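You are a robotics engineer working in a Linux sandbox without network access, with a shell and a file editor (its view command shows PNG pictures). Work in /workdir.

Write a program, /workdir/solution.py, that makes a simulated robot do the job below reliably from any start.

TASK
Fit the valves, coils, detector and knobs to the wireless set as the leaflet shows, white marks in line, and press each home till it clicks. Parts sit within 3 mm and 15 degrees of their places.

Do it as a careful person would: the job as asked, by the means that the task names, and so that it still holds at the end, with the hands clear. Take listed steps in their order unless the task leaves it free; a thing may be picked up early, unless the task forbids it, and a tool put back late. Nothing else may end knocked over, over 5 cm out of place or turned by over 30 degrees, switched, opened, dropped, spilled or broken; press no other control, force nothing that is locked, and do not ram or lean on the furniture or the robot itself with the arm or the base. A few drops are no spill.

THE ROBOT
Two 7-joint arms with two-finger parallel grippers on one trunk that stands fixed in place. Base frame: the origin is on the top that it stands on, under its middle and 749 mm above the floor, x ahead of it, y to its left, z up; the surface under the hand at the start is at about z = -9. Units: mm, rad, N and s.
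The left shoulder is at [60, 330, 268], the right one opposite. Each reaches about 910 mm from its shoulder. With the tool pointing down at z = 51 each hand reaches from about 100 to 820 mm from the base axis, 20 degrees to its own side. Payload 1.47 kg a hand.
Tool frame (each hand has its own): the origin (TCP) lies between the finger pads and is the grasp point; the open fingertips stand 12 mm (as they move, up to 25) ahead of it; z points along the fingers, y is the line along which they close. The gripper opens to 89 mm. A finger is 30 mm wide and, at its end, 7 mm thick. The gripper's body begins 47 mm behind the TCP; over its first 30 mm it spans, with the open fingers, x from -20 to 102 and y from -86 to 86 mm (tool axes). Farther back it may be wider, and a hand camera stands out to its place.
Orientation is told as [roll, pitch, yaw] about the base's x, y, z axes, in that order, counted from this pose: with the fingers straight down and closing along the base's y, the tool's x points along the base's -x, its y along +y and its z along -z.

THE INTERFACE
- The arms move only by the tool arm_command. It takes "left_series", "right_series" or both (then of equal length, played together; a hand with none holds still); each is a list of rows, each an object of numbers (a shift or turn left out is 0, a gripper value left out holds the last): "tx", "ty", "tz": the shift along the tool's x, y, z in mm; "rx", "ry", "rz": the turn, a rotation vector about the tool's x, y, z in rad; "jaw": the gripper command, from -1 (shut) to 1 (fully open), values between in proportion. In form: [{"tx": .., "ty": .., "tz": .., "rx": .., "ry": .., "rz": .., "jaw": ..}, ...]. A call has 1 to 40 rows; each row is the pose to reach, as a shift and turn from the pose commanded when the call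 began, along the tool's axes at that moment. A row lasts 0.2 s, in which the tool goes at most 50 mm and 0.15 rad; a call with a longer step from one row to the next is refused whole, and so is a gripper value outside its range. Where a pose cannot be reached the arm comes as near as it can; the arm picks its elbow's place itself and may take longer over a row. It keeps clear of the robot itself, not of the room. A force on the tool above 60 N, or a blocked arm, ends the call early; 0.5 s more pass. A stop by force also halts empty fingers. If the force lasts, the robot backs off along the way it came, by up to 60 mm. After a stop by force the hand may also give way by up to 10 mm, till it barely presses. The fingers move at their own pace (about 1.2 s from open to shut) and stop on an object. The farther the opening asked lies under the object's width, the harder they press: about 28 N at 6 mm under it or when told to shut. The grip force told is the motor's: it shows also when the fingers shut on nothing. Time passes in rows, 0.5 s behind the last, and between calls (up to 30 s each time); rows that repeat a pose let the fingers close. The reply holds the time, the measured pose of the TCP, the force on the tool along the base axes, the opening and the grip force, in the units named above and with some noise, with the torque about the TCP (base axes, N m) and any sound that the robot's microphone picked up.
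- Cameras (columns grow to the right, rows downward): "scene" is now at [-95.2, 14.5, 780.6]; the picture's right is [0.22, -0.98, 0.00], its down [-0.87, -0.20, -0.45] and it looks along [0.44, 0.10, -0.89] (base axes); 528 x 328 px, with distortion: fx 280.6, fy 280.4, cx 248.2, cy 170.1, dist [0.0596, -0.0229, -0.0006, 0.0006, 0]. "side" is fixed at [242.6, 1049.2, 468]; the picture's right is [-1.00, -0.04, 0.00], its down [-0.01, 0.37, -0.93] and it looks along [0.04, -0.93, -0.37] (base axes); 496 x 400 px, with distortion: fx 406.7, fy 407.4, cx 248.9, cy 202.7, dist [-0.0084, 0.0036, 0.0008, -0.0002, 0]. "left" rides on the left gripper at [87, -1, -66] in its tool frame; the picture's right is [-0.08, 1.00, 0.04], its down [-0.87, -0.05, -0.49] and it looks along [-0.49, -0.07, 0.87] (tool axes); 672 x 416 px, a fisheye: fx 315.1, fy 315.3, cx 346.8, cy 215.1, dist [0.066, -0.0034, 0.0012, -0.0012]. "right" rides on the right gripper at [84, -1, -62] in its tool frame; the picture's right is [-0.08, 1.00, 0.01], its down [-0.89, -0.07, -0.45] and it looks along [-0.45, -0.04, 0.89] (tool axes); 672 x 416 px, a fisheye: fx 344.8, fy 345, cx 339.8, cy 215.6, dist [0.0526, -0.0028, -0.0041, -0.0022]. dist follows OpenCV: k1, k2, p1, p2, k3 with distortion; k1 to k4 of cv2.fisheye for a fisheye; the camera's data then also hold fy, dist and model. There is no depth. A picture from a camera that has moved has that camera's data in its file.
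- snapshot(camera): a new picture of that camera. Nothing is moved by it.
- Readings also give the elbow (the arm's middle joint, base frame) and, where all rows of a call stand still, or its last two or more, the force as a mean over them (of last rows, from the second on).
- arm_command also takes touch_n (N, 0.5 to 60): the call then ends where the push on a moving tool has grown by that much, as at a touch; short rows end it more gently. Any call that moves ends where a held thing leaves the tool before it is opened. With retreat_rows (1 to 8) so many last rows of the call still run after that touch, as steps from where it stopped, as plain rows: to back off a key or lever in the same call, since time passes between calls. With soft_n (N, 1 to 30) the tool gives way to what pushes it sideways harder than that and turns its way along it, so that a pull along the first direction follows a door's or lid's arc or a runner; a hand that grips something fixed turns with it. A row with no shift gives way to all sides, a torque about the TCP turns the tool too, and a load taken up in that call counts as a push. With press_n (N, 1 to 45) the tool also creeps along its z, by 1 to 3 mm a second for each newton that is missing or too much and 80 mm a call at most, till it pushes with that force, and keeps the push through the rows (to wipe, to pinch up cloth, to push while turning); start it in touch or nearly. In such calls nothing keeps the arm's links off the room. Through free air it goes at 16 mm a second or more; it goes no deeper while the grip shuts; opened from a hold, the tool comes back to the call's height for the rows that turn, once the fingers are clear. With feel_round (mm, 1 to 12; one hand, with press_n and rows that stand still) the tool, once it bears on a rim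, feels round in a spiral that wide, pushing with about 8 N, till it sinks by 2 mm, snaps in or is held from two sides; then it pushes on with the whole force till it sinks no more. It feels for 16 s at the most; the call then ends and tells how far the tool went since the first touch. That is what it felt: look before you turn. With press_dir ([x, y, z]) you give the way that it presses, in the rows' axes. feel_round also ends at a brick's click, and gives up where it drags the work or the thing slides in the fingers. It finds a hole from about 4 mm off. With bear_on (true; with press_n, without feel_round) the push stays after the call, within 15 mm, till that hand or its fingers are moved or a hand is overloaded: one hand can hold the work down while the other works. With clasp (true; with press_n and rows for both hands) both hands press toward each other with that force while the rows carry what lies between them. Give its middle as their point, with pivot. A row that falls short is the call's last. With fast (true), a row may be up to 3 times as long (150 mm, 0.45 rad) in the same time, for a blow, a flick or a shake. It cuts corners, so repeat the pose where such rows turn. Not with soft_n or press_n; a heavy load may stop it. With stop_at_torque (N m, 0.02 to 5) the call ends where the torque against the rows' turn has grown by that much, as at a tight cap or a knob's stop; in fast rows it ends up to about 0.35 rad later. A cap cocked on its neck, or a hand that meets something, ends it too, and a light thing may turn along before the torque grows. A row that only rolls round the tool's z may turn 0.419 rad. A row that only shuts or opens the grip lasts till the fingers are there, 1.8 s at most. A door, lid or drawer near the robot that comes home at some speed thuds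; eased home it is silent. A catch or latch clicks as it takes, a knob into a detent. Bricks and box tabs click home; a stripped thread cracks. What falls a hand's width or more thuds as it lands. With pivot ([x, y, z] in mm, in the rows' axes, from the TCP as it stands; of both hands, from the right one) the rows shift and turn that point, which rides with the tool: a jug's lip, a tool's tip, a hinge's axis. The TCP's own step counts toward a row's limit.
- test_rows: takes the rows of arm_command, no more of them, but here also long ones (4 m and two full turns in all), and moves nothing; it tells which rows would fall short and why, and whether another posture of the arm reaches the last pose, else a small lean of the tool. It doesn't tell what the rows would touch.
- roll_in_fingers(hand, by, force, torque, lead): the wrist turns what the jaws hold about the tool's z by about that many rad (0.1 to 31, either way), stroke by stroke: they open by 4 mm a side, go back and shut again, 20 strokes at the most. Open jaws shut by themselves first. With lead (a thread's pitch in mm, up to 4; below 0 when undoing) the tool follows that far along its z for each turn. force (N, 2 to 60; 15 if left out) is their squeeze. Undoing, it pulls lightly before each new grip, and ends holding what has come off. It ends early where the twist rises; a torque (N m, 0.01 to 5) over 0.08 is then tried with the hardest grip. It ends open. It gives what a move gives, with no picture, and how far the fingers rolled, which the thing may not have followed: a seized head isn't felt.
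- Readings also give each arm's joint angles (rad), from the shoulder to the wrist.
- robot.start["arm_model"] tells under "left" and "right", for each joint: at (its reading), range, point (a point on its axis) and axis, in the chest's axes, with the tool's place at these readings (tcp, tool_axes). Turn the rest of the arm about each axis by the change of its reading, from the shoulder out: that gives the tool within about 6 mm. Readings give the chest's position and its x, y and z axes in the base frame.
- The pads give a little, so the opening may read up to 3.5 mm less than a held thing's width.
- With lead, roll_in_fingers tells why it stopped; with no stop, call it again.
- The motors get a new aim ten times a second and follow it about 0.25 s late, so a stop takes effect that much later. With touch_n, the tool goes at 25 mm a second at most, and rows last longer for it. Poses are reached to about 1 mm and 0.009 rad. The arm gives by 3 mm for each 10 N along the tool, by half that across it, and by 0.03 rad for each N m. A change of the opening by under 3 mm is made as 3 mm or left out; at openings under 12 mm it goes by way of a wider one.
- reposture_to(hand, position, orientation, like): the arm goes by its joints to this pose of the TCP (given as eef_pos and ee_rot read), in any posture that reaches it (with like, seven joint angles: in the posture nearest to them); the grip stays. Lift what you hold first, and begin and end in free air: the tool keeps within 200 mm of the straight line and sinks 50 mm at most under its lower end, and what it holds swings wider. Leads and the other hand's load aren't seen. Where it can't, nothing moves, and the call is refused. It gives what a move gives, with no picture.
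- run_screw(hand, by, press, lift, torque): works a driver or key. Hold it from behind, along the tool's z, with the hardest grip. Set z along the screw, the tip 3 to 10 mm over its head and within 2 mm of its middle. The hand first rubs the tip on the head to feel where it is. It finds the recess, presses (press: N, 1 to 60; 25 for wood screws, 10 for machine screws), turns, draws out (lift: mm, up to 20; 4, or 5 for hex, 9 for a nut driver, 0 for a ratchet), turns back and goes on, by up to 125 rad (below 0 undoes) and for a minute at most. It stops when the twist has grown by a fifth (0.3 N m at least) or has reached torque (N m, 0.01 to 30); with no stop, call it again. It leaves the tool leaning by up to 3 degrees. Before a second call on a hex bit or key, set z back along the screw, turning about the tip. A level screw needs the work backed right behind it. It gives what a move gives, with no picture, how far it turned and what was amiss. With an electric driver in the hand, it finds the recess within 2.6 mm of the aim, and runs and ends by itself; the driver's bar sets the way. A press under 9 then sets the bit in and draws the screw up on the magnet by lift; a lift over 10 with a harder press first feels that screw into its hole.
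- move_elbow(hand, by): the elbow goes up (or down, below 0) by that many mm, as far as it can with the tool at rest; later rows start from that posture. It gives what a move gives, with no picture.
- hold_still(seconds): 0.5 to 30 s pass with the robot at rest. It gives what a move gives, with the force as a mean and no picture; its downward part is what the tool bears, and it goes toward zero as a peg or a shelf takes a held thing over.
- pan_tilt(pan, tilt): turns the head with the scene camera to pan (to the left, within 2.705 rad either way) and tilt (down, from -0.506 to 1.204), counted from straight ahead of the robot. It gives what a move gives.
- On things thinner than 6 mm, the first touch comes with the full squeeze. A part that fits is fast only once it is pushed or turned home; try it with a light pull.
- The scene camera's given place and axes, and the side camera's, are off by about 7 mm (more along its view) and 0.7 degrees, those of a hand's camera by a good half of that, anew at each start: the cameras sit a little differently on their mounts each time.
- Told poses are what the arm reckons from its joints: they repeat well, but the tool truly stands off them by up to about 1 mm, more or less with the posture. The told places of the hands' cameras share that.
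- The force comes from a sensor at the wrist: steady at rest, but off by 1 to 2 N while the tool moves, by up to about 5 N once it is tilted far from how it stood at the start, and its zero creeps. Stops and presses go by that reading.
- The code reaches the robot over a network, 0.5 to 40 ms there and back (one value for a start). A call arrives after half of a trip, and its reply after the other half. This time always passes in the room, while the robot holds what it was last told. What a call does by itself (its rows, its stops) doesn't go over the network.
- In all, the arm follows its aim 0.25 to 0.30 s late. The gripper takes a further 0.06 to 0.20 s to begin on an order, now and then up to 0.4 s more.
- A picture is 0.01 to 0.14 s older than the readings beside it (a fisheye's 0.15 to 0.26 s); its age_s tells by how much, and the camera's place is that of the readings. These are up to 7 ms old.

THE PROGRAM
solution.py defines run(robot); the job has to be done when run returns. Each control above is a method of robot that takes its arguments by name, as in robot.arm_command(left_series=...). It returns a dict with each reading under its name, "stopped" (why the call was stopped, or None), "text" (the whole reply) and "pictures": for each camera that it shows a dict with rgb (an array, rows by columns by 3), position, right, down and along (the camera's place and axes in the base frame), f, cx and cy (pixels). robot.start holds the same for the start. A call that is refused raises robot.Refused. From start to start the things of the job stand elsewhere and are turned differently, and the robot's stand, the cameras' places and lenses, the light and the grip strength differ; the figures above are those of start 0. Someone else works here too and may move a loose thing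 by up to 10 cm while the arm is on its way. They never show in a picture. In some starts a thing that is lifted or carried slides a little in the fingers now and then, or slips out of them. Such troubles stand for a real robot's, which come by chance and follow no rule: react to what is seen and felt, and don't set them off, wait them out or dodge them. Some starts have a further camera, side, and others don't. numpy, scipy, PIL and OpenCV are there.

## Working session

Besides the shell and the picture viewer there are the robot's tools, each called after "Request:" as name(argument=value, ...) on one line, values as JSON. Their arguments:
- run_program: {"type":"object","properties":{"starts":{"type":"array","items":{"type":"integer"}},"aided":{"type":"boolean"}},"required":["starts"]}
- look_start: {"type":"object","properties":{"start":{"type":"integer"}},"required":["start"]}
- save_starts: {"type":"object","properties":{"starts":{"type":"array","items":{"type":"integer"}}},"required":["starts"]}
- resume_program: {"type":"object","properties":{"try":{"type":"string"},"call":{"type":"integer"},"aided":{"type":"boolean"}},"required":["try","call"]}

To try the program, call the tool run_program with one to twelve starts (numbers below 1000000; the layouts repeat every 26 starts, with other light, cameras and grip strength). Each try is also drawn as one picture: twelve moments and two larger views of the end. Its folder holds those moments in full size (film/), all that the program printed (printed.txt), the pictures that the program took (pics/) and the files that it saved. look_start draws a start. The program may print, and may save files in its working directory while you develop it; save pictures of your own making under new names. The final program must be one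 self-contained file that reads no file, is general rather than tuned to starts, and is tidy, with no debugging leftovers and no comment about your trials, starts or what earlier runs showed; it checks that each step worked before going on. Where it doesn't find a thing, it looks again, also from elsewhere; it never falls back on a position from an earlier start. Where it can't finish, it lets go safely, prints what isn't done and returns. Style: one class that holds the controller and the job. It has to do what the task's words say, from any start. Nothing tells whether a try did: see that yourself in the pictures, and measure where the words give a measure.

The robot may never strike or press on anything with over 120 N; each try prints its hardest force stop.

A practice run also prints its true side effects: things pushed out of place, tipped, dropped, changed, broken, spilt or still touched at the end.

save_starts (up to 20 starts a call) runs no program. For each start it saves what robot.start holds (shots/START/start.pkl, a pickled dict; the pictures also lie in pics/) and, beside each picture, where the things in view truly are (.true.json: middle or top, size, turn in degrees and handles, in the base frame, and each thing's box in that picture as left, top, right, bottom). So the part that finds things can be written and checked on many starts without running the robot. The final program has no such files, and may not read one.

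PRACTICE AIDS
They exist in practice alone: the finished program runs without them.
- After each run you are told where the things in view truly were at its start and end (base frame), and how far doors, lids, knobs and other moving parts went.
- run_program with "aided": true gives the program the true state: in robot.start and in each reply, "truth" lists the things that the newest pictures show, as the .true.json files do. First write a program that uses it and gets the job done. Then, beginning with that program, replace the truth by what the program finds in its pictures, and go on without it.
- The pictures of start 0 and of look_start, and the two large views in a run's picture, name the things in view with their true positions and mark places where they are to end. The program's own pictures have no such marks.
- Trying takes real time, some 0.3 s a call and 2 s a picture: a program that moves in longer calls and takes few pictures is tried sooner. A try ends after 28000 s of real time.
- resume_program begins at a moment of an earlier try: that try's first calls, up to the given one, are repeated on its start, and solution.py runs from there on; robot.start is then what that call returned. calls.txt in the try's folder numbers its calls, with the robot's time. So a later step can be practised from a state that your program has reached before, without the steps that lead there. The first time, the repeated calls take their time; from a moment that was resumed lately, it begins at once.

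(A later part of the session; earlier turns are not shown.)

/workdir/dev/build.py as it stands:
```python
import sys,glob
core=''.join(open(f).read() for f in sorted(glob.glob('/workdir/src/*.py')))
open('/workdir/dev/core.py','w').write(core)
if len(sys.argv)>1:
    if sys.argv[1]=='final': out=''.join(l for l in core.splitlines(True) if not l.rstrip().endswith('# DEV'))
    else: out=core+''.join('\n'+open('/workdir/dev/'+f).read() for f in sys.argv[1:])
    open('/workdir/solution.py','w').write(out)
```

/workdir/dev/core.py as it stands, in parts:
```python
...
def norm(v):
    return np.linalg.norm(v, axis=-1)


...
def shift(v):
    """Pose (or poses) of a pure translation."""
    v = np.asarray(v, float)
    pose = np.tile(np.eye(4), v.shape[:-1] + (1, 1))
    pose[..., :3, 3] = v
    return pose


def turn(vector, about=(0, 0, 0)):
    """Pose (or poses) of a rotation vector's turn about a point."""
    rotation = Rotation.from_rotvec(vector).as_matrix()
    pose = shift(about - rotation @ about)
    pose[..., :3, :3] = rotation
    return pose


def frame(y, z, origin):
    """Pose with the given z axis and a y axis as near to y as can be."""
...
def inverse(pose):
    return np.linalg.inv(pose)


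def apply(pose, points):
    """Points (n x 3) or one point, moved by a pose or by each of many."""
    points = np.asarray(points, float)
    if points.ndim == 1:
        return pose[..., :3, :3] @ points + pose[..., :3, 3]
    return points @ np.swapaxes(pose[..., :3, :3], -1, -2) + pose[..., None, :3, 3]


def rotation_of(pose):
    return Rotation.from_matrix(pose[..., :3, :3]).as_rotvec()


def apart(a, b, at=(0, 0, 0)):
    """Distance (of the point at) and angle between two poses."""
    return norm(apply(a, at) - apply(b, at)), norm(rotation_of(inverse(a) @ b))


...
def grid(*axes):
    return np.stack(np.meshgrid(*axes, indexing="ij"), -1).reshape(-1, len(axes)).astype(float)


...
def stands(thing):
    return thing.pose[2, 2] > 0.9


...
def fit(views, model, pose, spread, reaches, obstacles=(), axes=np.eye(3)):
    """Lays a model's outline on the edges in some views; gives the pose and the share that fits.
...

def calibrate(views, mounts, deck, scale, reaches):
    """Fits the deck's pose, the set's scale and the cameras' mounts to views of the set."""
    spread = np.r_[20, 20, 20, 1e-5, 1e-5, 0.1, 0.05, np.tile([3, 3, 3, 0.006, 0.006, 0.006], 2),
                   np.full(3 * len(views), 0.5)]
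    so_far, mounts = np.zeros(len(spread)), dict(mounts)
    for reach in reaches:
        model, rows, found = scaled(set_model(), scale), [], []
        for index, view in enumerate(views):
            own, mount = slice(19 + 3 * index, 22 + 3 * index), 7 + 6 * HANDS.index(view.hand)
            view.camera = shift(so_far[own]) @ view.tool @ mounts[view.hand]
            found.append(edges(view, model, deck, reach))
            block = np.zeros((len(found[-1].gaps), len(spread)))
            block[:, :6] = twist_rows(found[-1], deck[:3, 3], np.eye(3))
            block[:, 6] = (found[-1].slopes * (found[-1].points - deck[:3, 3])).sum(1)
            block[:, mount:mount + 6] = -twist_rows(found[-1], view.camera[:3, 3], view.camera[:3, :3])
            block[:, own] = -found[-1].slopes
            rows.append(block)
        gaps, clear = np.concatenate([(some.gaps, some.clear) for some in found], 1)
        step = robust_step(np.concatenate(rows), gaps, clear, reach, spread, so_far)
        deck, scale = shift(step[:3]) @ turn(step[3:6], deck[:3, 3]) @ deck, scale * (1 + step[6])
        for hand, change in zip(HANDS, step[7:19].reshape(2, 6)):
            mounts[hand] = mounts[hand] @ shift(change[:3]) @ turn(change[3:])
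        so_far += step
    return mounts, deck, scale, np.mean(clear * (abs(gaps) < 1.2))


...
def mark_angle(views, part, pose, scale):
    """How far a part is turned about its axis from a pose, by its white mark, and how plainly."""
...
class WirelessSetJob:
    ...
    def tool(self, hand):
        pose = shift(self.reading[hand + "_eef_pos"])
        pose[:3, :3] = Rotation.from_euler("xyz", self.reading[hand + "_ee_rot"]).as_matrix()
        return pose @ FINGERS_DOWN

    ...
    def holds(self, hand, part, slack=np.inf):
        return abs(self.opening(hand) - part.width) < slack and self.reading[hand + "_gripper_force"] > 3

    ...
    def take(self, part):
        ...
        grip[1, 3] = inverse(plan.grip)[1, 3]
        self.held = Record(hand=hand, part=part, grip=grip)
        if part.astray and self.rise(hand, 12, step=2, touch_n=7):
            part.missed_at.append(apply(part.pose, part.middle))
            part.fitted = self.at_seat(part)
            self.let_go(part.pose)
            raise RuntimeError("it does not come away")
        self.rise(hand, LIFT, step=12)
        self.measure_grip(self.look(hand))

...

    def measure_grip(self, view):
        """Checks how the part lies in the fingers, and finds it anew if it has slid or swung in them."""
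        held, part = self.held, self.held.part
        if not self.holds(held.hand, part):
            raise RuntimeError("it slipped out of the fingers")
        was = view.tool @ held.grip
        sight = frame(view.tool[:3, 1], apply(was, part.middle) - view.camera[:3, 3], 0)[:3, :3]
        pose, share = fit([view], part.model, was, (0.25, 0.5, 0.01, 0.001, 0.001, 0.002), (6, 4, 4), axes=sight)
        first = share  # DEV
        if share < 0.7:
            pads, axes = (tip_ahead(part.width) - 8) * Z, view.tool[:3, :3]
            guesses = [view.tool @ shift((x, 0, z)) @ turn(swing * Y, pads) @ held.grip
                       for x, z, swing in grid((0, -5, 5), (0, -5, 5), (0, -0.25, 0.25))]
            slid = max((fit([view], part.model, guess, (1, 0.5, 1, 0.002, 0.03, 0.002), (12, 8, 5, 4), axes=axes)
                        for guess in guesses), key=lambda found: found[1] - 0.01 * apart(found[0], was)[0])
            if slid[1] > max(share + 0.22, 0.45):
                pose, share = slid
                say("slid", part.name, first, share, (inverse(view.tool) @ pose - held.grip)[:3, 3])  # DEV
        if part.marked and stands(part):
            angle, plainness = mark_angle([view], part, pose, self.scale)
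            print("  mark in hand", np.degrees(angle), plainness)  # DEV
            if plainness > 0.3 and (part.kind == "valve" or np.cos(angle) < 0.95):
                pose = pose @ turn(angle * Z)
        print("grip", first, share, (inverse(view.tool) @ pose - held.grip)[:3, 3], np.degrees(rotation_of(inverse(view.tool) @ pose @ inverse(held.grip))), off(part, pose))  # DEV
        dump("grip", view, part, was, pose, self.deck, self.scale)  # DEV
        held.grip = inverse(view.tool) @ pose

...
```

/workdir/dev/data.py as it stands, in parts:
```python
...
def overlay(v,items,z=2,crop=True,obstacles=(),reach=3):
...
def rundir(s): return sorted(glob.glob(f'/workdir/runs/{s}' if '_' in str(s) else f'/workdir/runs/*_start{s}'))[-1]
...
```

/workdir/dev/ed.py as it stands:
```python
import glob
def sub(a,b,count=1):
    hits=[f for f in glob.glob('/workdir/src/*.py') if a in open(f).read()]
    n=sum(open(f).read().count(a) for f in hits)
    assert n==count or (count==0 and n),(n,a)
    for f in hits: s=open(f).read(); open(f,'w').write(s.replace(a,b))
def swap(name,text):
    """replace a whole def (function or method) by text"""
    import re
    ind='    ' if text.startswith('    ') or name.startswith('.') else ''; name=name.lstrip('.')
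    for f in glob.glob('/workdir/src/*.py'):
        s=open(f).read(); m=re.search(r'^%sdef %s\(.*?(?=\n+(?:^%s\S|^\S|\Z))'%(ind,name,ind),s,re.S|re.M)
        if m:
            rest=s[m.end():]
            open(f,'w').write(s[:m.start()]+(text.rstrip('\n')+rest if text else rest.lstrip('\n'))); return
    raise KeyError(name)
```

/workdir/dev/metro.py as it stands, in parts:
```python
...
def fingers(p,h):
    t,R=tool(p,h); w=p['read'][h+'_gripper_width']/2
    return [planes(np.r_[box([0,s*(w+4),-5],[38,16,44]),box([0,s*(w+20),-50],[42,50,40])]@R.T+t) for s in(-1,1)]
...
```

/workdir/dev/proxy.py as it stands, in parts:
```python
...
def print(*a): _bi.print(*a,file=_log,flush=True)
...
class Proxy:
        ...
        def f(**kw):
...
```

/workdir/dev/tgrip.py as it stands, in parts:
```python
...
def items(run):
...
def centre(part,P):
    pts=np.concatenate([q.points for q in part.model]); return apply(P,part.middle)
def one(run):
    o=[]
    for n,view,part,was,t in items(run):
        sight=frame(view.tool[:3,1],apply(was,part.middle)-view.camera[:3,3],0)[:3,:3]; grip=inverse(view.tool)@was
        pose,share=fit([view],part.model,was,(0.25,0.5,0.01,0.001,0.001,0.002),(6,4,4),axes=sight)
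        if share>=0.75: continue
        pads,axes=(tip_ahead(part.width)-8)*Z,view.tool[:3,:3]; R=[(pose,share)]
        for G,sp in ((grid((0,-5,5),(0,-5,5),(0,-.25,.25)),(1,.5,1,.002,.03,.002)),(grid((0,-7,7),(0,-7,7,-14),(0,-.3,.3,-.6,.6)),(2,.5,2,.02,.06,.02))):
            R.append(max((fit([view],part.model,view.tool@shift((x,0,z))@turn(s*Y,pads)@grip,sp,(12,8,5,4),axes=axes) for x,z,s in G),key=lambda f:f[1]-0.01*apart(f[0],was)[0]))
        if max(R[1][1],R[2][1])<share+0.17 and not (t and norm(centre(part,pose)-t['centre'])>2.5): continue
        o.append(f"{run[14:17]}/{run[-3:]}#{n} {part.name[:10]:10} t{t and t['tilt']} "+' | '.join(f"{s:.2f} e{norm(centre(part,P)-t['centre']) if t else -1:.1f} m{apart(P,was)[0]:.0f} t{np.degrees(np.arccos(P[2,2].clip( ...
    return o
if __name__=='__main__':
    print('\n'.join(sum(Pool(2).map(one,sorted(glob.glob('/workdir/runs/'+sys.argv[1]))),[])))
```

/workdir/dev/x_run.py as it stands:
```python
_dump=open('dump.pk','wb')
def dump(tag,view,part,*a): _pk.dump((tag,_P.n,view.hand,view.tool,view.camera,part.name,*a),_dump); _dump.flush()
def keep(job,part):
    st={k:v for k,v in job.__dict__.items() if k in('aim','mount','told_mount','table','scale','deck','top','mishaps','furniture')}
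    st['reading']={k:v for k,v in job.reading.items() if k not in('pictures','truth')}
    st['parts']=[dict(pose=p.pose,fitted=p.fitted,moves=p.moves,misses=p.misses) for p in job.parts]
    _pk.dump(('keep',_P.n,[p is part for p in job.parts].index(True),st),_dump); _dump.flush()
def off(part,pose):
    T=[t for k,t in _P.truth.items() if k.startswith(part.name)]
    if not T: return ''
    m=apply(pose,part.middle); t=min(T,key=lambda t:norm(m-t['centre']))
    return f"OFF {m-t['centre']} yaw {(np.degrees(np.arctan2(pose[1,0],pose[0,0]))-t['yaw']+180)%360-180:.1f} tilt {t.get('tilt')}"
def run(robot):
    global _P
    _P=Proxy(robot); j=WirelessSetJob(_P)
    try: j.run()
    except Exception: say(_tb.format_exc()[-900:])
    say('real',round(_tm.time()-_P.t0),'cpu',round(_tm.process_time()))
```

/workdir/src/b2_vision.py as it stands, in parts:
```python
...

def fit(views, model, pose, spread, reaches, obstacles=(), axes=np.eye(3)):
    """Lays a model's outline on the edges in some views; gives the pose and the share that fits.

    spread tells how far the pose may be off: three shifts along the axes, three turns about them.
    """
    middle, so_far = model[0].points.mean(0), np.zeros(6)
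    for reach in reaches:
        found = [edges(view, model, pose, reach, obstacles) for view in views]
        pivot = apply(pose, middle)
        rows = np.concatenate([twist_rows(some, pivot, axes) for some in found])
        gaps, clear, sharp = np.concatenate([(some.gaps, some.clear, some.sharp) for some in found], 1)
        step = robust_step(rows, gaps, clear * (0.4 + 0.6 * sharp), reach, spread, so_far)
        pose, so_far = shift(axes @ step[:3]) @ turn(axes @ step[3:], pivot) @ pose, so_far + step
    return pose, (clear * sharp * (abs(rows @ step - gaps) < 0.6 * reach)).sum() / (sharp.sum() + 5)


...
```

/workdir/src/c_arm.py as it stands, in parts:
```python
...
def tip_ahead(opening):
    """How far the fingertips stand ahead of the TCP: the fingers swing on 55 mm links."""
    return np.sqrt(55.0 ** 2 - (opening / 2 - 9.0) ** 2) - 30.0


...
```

```bash
cd /workdir/dev; cat > tmp.py <<'EOF'
from tgrip import *
ims=[]
for r,N in (('013_*139',384),('013_*132',578),('015_*148',585),('015_*148',590),('015_*150',543),('015_*150',549),('016_*157',337),('013_*139',413)):
    for n,view,part,was,t in items(rundir(r)):
        if n!=N: continue
        grip=inverse(view.tool)@was; pads,axes=(tip_ahead(part.width)-8)*Z,view.tool[:3,:3]
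        P=max((fit([view],part.model,view.tool@shift((x,0,z))@turn(s*Y,pads)@grip,(2,.5,2,.02,.06,.02),(12,8,5,4),axes=axes) for x,z,s in grid((0,-7,7),(0,-7,7,-14),(0,-.3,.3,-.6,.6))),key=lambda f:f[1]-0.01*apart(f[0],was)[0])[0]
        print(r,N,t,apply(was,part.middle),grip[:3,2])
        ims.append(np.hstack([overlay(view,[(part.model,Q)],1,False)[:,230:480] for Q in (was,P)]))
cv2.imwrite('/workdir/v/a.png',np.vstack([np.hstack(ims[:4]),np.hstack(ims[4:])]))
EOF
OMP_NUM_THREADS=1 python3 tmp.py
```

```text
013_*139 384 {'name': 'red valve', 'centre': [432.0, -92.0, 70.0], 'size': [34.0, 35.0, 77.0], 'yaw': -176.0, 'tilt': 87, 'foot_top_z': [47.0, 92.0]} [432.01 -91.3   71.17] [ 1.   -0.    0.01]
013_*132 578 {'name': 'green valve', 'centre': [458.0, 137.0, 68.0], 'size': [34.0, 35.0, 79.0], 'yaw': -75.0, 'tilt': 87, 'foot_top_z': [45.0, 91.0]} [458.25 137.85  68.15] [ 1. -0. -0.]
015_*148 585 {'name': 'green valve', 'centre': [315.0, -367.0, 75.0], 'size': [37.0, 38.0, 84.0], 'yaw': -81.0, 'tilt': 99, 'foot_top_z': [50.0, 100.0]} [ 311.1  -365.73   70.32] [-0.65 -0.   -0.76]
015_*148 590 {'name': 'green valve', 'centre': [447.0, -73.0, 97.0], 'size': [37.0, 38.0, 84.0], 'yaw': 90.0, 'tilt': 14, 'foot_top_z': [50.0, 144.0]} [443.93 -77.42  94.75] [-0.65  0.   -0.76]
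015_*150 543 {'name': 'green valve', 'centre': [267.0, -423.0, 67.0], 'size': [36.0, 37.0, 83.0], 'yaw': -141.0, 'tilt': 87, 'foot_top_z': [43.0, 91.0]} [ 266.68 -421.66   67.65] [ 0.94  0.   -0.34]
015_*150 549 {'name': 'green valve', 'centre': [445.0, 212.0, 88.0], 'size': [36.0, 37.0, 83.0], 'yaw': 29.0, 'tilt': 12, 'foot_top_z': [42.0, 134.0]} [444.69 212.48  91.66] [ 0.86  0.   -0.52]
016_*157 337 {'name': 'green valve', 'centre': [550.0, -209.0, 68.0], 'size': [37.0, 38.0, 85.0], 'yaw': 117.0, 'tilt': 87, 'foot_top_z': [43.0, 93.0]} [ 548.52 -210.09   68.73] [ 0.71  0.   -0.7 ]
013_*139 413 {'name': 'red valve', 'centre': [108.0, 139.0, 71.0], 'size': [34.0, 35.0, 77.0], 'yaw': -80.0, 'tilt': 88, 'foot_top_z': [49.0, 93.0]} [108.49 140.1   72.66] [ 0.71  0.   -0.7 ]
```

View /workdir/v/a.png

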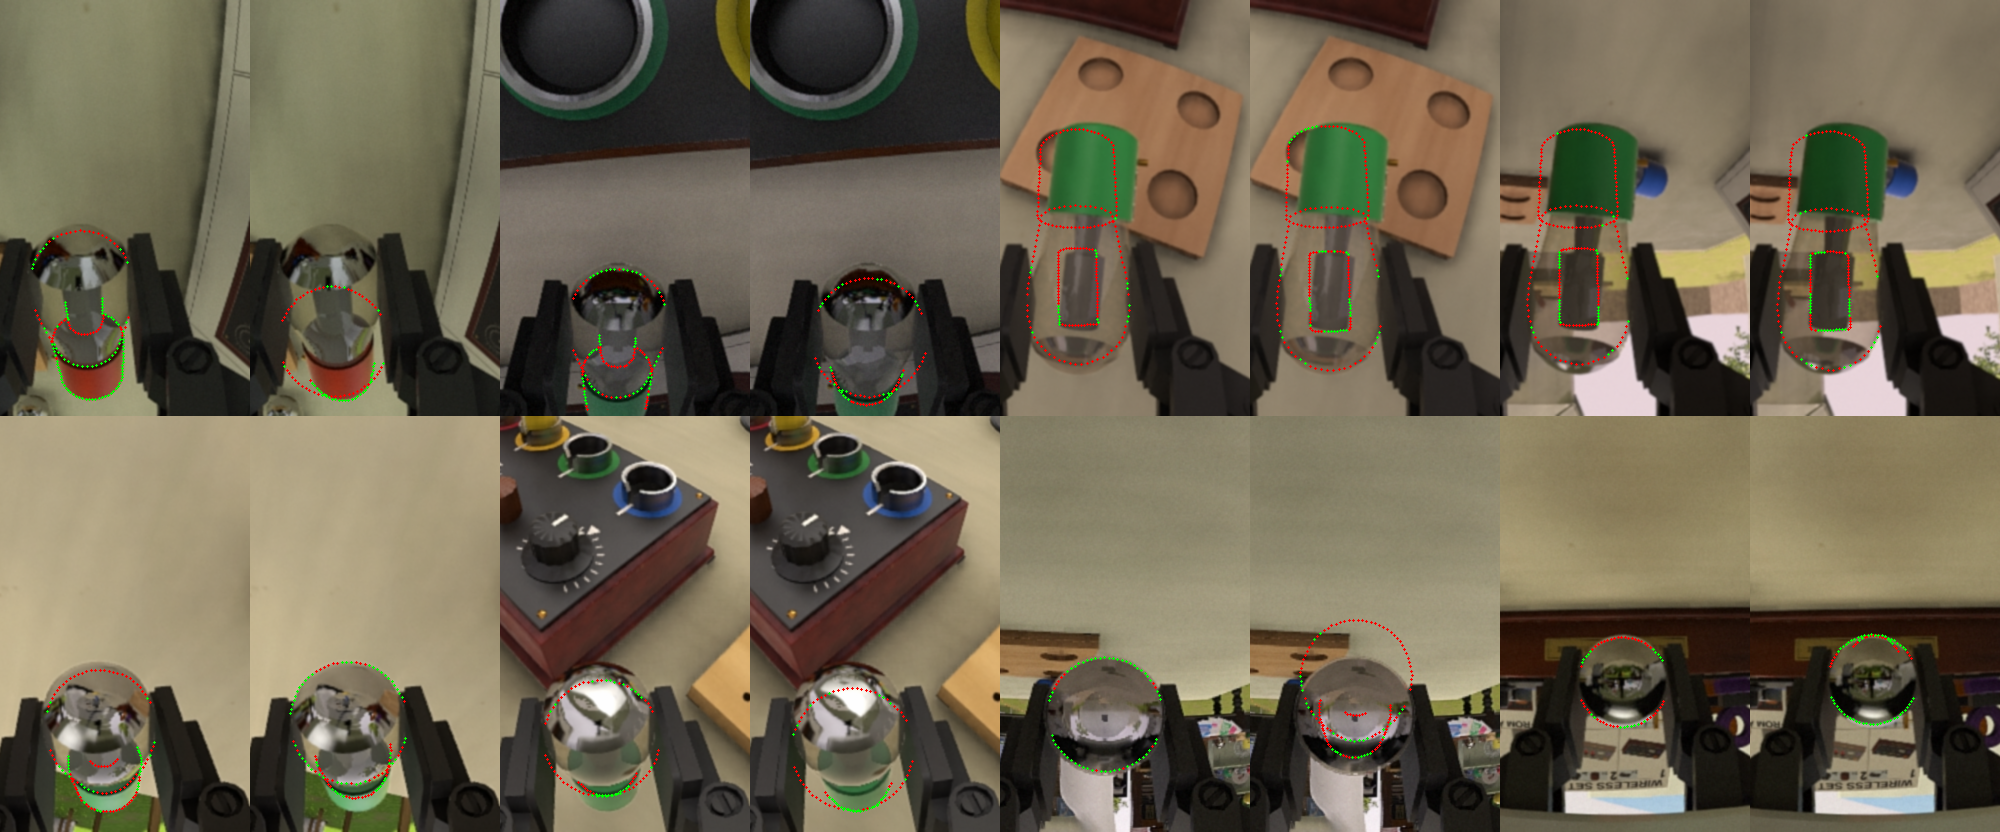

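```bash
cd /workdir/dev; cat > tmp2.py <<'EOF'
from ed import *
sub('def fit(views, model, pose, spread, reaches, obstacles=(), axes=np.eye(3)):','def fit(views, model, pose, spread, reaches, obstacles=(), axes=np.eye(3), least=0):')
sub('''    spread tells how far the pose may be off: three shifts along the axes, three turns about them.
''','''    spread tells how far the pose may be off: three shifts along the axes, three turns about them.
    A short outline proves little: it counts as one of at least so many points.
''')
sub('.sum() / (sharp.sum() + 5)','.sum() / max(sharp.sum() + 5, least)')
EOF
grep -q "least=0" ../src/b2_vision.py || python3 tmp2.py; python3 build.py proxy.py x_run.py
python3 - <<'EOF'
s=open('/workdir/dev/tgrip.py').read()
a=s.index('def one(run)'); b=s.index("if __name__")
s=s[:a]+'''def one(run):
    o=[]
    for n,view,part,was,t in items(run):
        sight=frame(view.tool[:3,1],apply(was,part.middle)-view.camera[:3,3],0)[:3,:3]; grip=inverse(view.tool)@was
        pose,share=fit([view],part.model,was,(0.25,0.5,0.01,0.001,0.001,0.002),(6,4,4),axes=sight,least=90)
        if share>=0.75: continue
        pads,axes=(tip_ahead(part.width)-8)*Z,view.tool[:3,:3]; R=[(pose,share)]
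        side=np.cross(grip[:3,2],Y); pen=lambda P:np.dot((0.01,0.15),apart(P,was,part.waist*Z))
        G=np.r_[grid((0,-6,6),(0,-6,6,-12),(0,-.25,.25,-.5,.5),[0]),grid([0],(0,6),(0,-.2,.2),(-.15,.15))]
        R.append(max((fit([view],part.model,view.tool@shift((x,0,z))@turn(s*Y+k*side,pads)@grip,(1.5,.5,1.5,.02,.05,.02),(12,8,5,4),axes=axes,least=90) for x,z,s,k in G),key=lambda f:f[1]-pen(f[0])))
        if R[1][1]<share+0.15 and not (t and norm(centre(part,pose)-t['centre'])>3): continue
        o.append((R[1][1]-share-pen(R[1][0]),f"{run[14:17]}/{run[-3:]}#{n} {part.name[:10]:10} t{t and t['tilt']} "+' | '.join(f"{s:.2f} e{norm(centre(part,P)-t['centre']) if t else -1:.1f} m{apart(P,was)[0]:.0f} t{np.degrees(np.arccos(P[2,2].clip(-1,1))):.0f}" for P,s in R)))
    return o
if __name__=='__main__':
    for g,l in sorted(sum(Pool(2).map(one,sorted(glob.glob('/workdir/runs/'+sys.argv[1]))),[]),reverse=True): print(f'{g:.2f}',l)
'''
open('/workdir/dev/tgrip.py','w').write(s)
EOF
OMP_NUM_THREADS=1 timeout 570 python3 tgrip.py '01[356]_*'
```

```text
0.74 015/152#411 orange coi t4 0.16 e2.8 m0 t0 | 0.94 e1.1 m4 t4
0.62 015/148#585 green valv t99 0.16 e6.0 m0 t87 | 0.83 e0.9 m15 t98
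0.51 015/148#590 green valv t14 0.25 e5.8 m0 t0 | 0.81 e1.0 m15 t13
0.49 015/144#227 crystal de t4 0.33 e4.2 m0 t0 | 0.84 e2.8 m2 t2
0.42 013/135#282 purple coi t88 0.54 e2.1 m1 t90 | 0.97 e1.0 m3 t88
0.37 015/144#706 green valv t0 0.55 e2.6 m0 t0 | 0.94 e0.5 m2 t1
0.35 016/161#296 red valve  t62 0.44 e9.8 m0 t87 | 0.88 e1.1 m28 t64
0.34 015/152#414 orange coi t4 0.53 e0.8 m0 t0 | 0.89 e0.8 m3 t4
0.34 013/135#288 purple coi t5 0.53 e2.2 m0 t0 | 0.89 e0.7 m4 t6
0.33 013/133#488 orange coi t91 0.56 e0.9 m1 t90 | 0.91 e0.7 m2 t91
0.30 015/152#291 purple coi t5 0.59 e1.4 m0 t0 | 0.92 e1.2 m6 t9
0.30 015/152#294 purple coi t4 0.61 e1.1 m0 t0 | 0.92 e0.7 m2 t3
0.29 015/150#549 green valv t12 0.22 e3.7 m0 t0 | 0.63 e2.2 m8 t14
0.29 013/131#214 crystal de t1 0.50 e4.4 m0 t0 | 0.81 e2.8 m2 t0
0.26 013/130#216 small knob t0 0.17 e1.2 m0 t0 | 0.49 e3.9 m5 t14
0.24 015/147#363 purple coi t3 0.62 e1.6 m0 t0 | 0.89 e2.4 m2 t5
0.24 015/151#102 tuning kno t3 0.49 e1.9 m0 t0 | 0.75 e2.7 m1 t1
0.24 016/157#337 green valv t87 0.00 e2.0 m0 t87 | 0.37 e4.5 m24 t114
0.24 015/152#622 yellow val t4 0.61 e1.9 m0 t0 | 0.89 e1.9 m7 t4
0.24 013/135#356 red valve  t3 0.64 e1.6 m0 t0 | 0.89 e0.9 m5 t4
0.23 013/131#137 tuning kno t1 0.64 e2.1 m1 t0 | 0.89 e0.6 m2 t1
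0.22 015/144#421 purple coi t88 0.61 e2.8 m0 t91 | 0.85 e1.5 m3 t87
0.22 015/149#465 red valve  t99 0.57 e2.9 m0 t83 | 0.86 e3.4 m13 t99
0.22 013/133#278 purple coi t91 0.56 e1.5 m0 t90 | 0.79 e1.5 m1 t89
0.22 015/147#366 purple coi t3 0.67 e1.7 m0 t0 | 0.92 e2.4 m2 t4
0.19 015/151#459 red valve  t87 0.67 e0.7 m0 t91 | 0.87 e1.7 m3 t89
0.18 015/151#362 purple coi t88 0.70 e1.7 m0 t91 | 0.90 e1.9 m2 t87
0.16 013/135#291 purple coi t5 0.60 e2.3 m0 t0 | 0.80 e1.5 m8 t11
0.16 013/139#413 red valve  t88 0.00 e2.1 m0 t87 | 0.37 e2.1 m17 t117
0.15 015/153#202 small knob tNone 0.33 e-1.0 m0 t0 | 0.53 e-1.0 m5 t13
0.15 015/147#191 small knob t1 0.29 e0.8 m0 t0 | 0.44 e0.3 m1 t1
0.15 015/143#215 small knob t0 0.29 e0.5 m0 t0 | 0.48 e0.5 m3 t13
0.14 013/137#459 yellow val t87 0.73 e1.3 m0 t87 | 0.89 e1.9 m3 t89
0.11 016/171#98 tuning kno t0 0.57 e1.4 m0 t0 | 0.76 e9.5 m8 t0
0.11 015/146#180 small knob tNone 0.37 e-1.0 m0 t0 | 0.52 e-1.0 m4 t1
0.10 015/146#173 small knob t0 0.36 e1.7 m0 t3 | 0.53 e8.4 m8 t3
0.07 015/151#140 tuning kno t5 0.67 e3.5 m0 t0 | 0.76 e2.3 m2 t3
0.07 013/139#424 red valve  t12 0.18 e3.5 m0 t0 | 0.46 e10.3 m9 t18
0.06 013/130#221 small knob t0 0.38 e3.4 m0 t0 | 0.47 e3.7 m2 t9
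0.02 013/130#224 small knob t0 0.40 e3.8 m0 t0 | 0.44 e4.2 m2 t9
0.00 015/151#143 tuning kno t4 0.69 e3.3 m0 t0 | 0.71 e2.3 m2 t2
```

```bash
cd /workdir/dev; cat > tmp2.py <<'EOF'
from ed import *
swap('.measure_grip','''    def measure_grip(self, view):
        """Checks how the part lies in the fingers, and finds it anew if it has slid or swung in them."""
        held, part = self.held, self.held.part
        if not self.holds(held.hand, part):
            raise RuntimeError("it slipped out of the fingers")
        was = view.tool @ held.grip  # DEV
        pose = pose_in_hand(view, part, held.grip)
        if part.marked and stands(part):
            angle, plainness = mark_angle([view], part, pose, self.scale)
            print("  mark in hand", np.degrees(angle), plainness)  # DEV
            if plainness > 0.3 and (part.kind == "valve" or np.cos(angle) < 0.95):
                pose = pose @ turn(angle * Z)
        print("grip", (inverse(view.tool) @ pose - held.grip)[:3, 3], np.degrees(rotation_of(inverse(view.tool) @ pose @ inverse(held.grip))), off(part, pose))  # DEV
        dump("grip", view, part, was, pose, self.deck, self.scale)  # DEV
        held.grip = inverse(view.tool) @ pose
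''')
sub('''def calibrate(views, mounts''','''def pose_in_hand(view, part, grip):
    """The pose of a held part: close to its grip, unless it has plainly slid or swung in the fingers."""
    was, pads = view.tool @ grip, (tip_ahead(part.width) - 8) * Z
    sight = frame(view.tool[:3, 1], apply(was, part.middle) - view.camera[:3, 3], 0)
    best, share = fit([view], part.model, was, (0.25, 0.5, 0.01, 0.001, 0.001, 0.002), (6, 4, 4),
                      axes=sight[:3, :3], least=90)
    first = share  # DEV
    to_beat = max(share + 0.25, 0.55)
    slides = np.r_[grid((0, -6, 6), (0, -6, 6, -12), (0, -0.25, 0.25, -0.5, 0.5), [0]),
                   grid([0], (0, 6), (0, -0.2, 0.2), (-0.15, 0.15))]
    for x, z, swing, skew in slides if share < 0.7 else ():
        guess = view.tool @ shift((x, 0, z)) @ turn(swing * Y + skew * np.cross(grip[:3, 2], Y), pads) @ grip
        pose, share = fit([view], part.model, guess, (1.5, 0.5, 1.5, 0.02, 0.05, 0.02), (12, 8, 5, 4),
                          axes=view.tool[:3, :3], least=90)
        share -= np.dot((0.01, 0.15), apart(pose, was, part.waist * Z))
        if share > to_beat:
            best, to_beat = pose, share
    print("in hand", first, "SLID" * bool(to_beat > max(first + 0.25, 0.55)), to_beat)  # DEV
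    return best


def calibrate(views, mounts''')
EOF
python3 tmp2.py; python3 build.py proxy.py x_run.py; python3 -c "import core"
```

```text
(no output)
```

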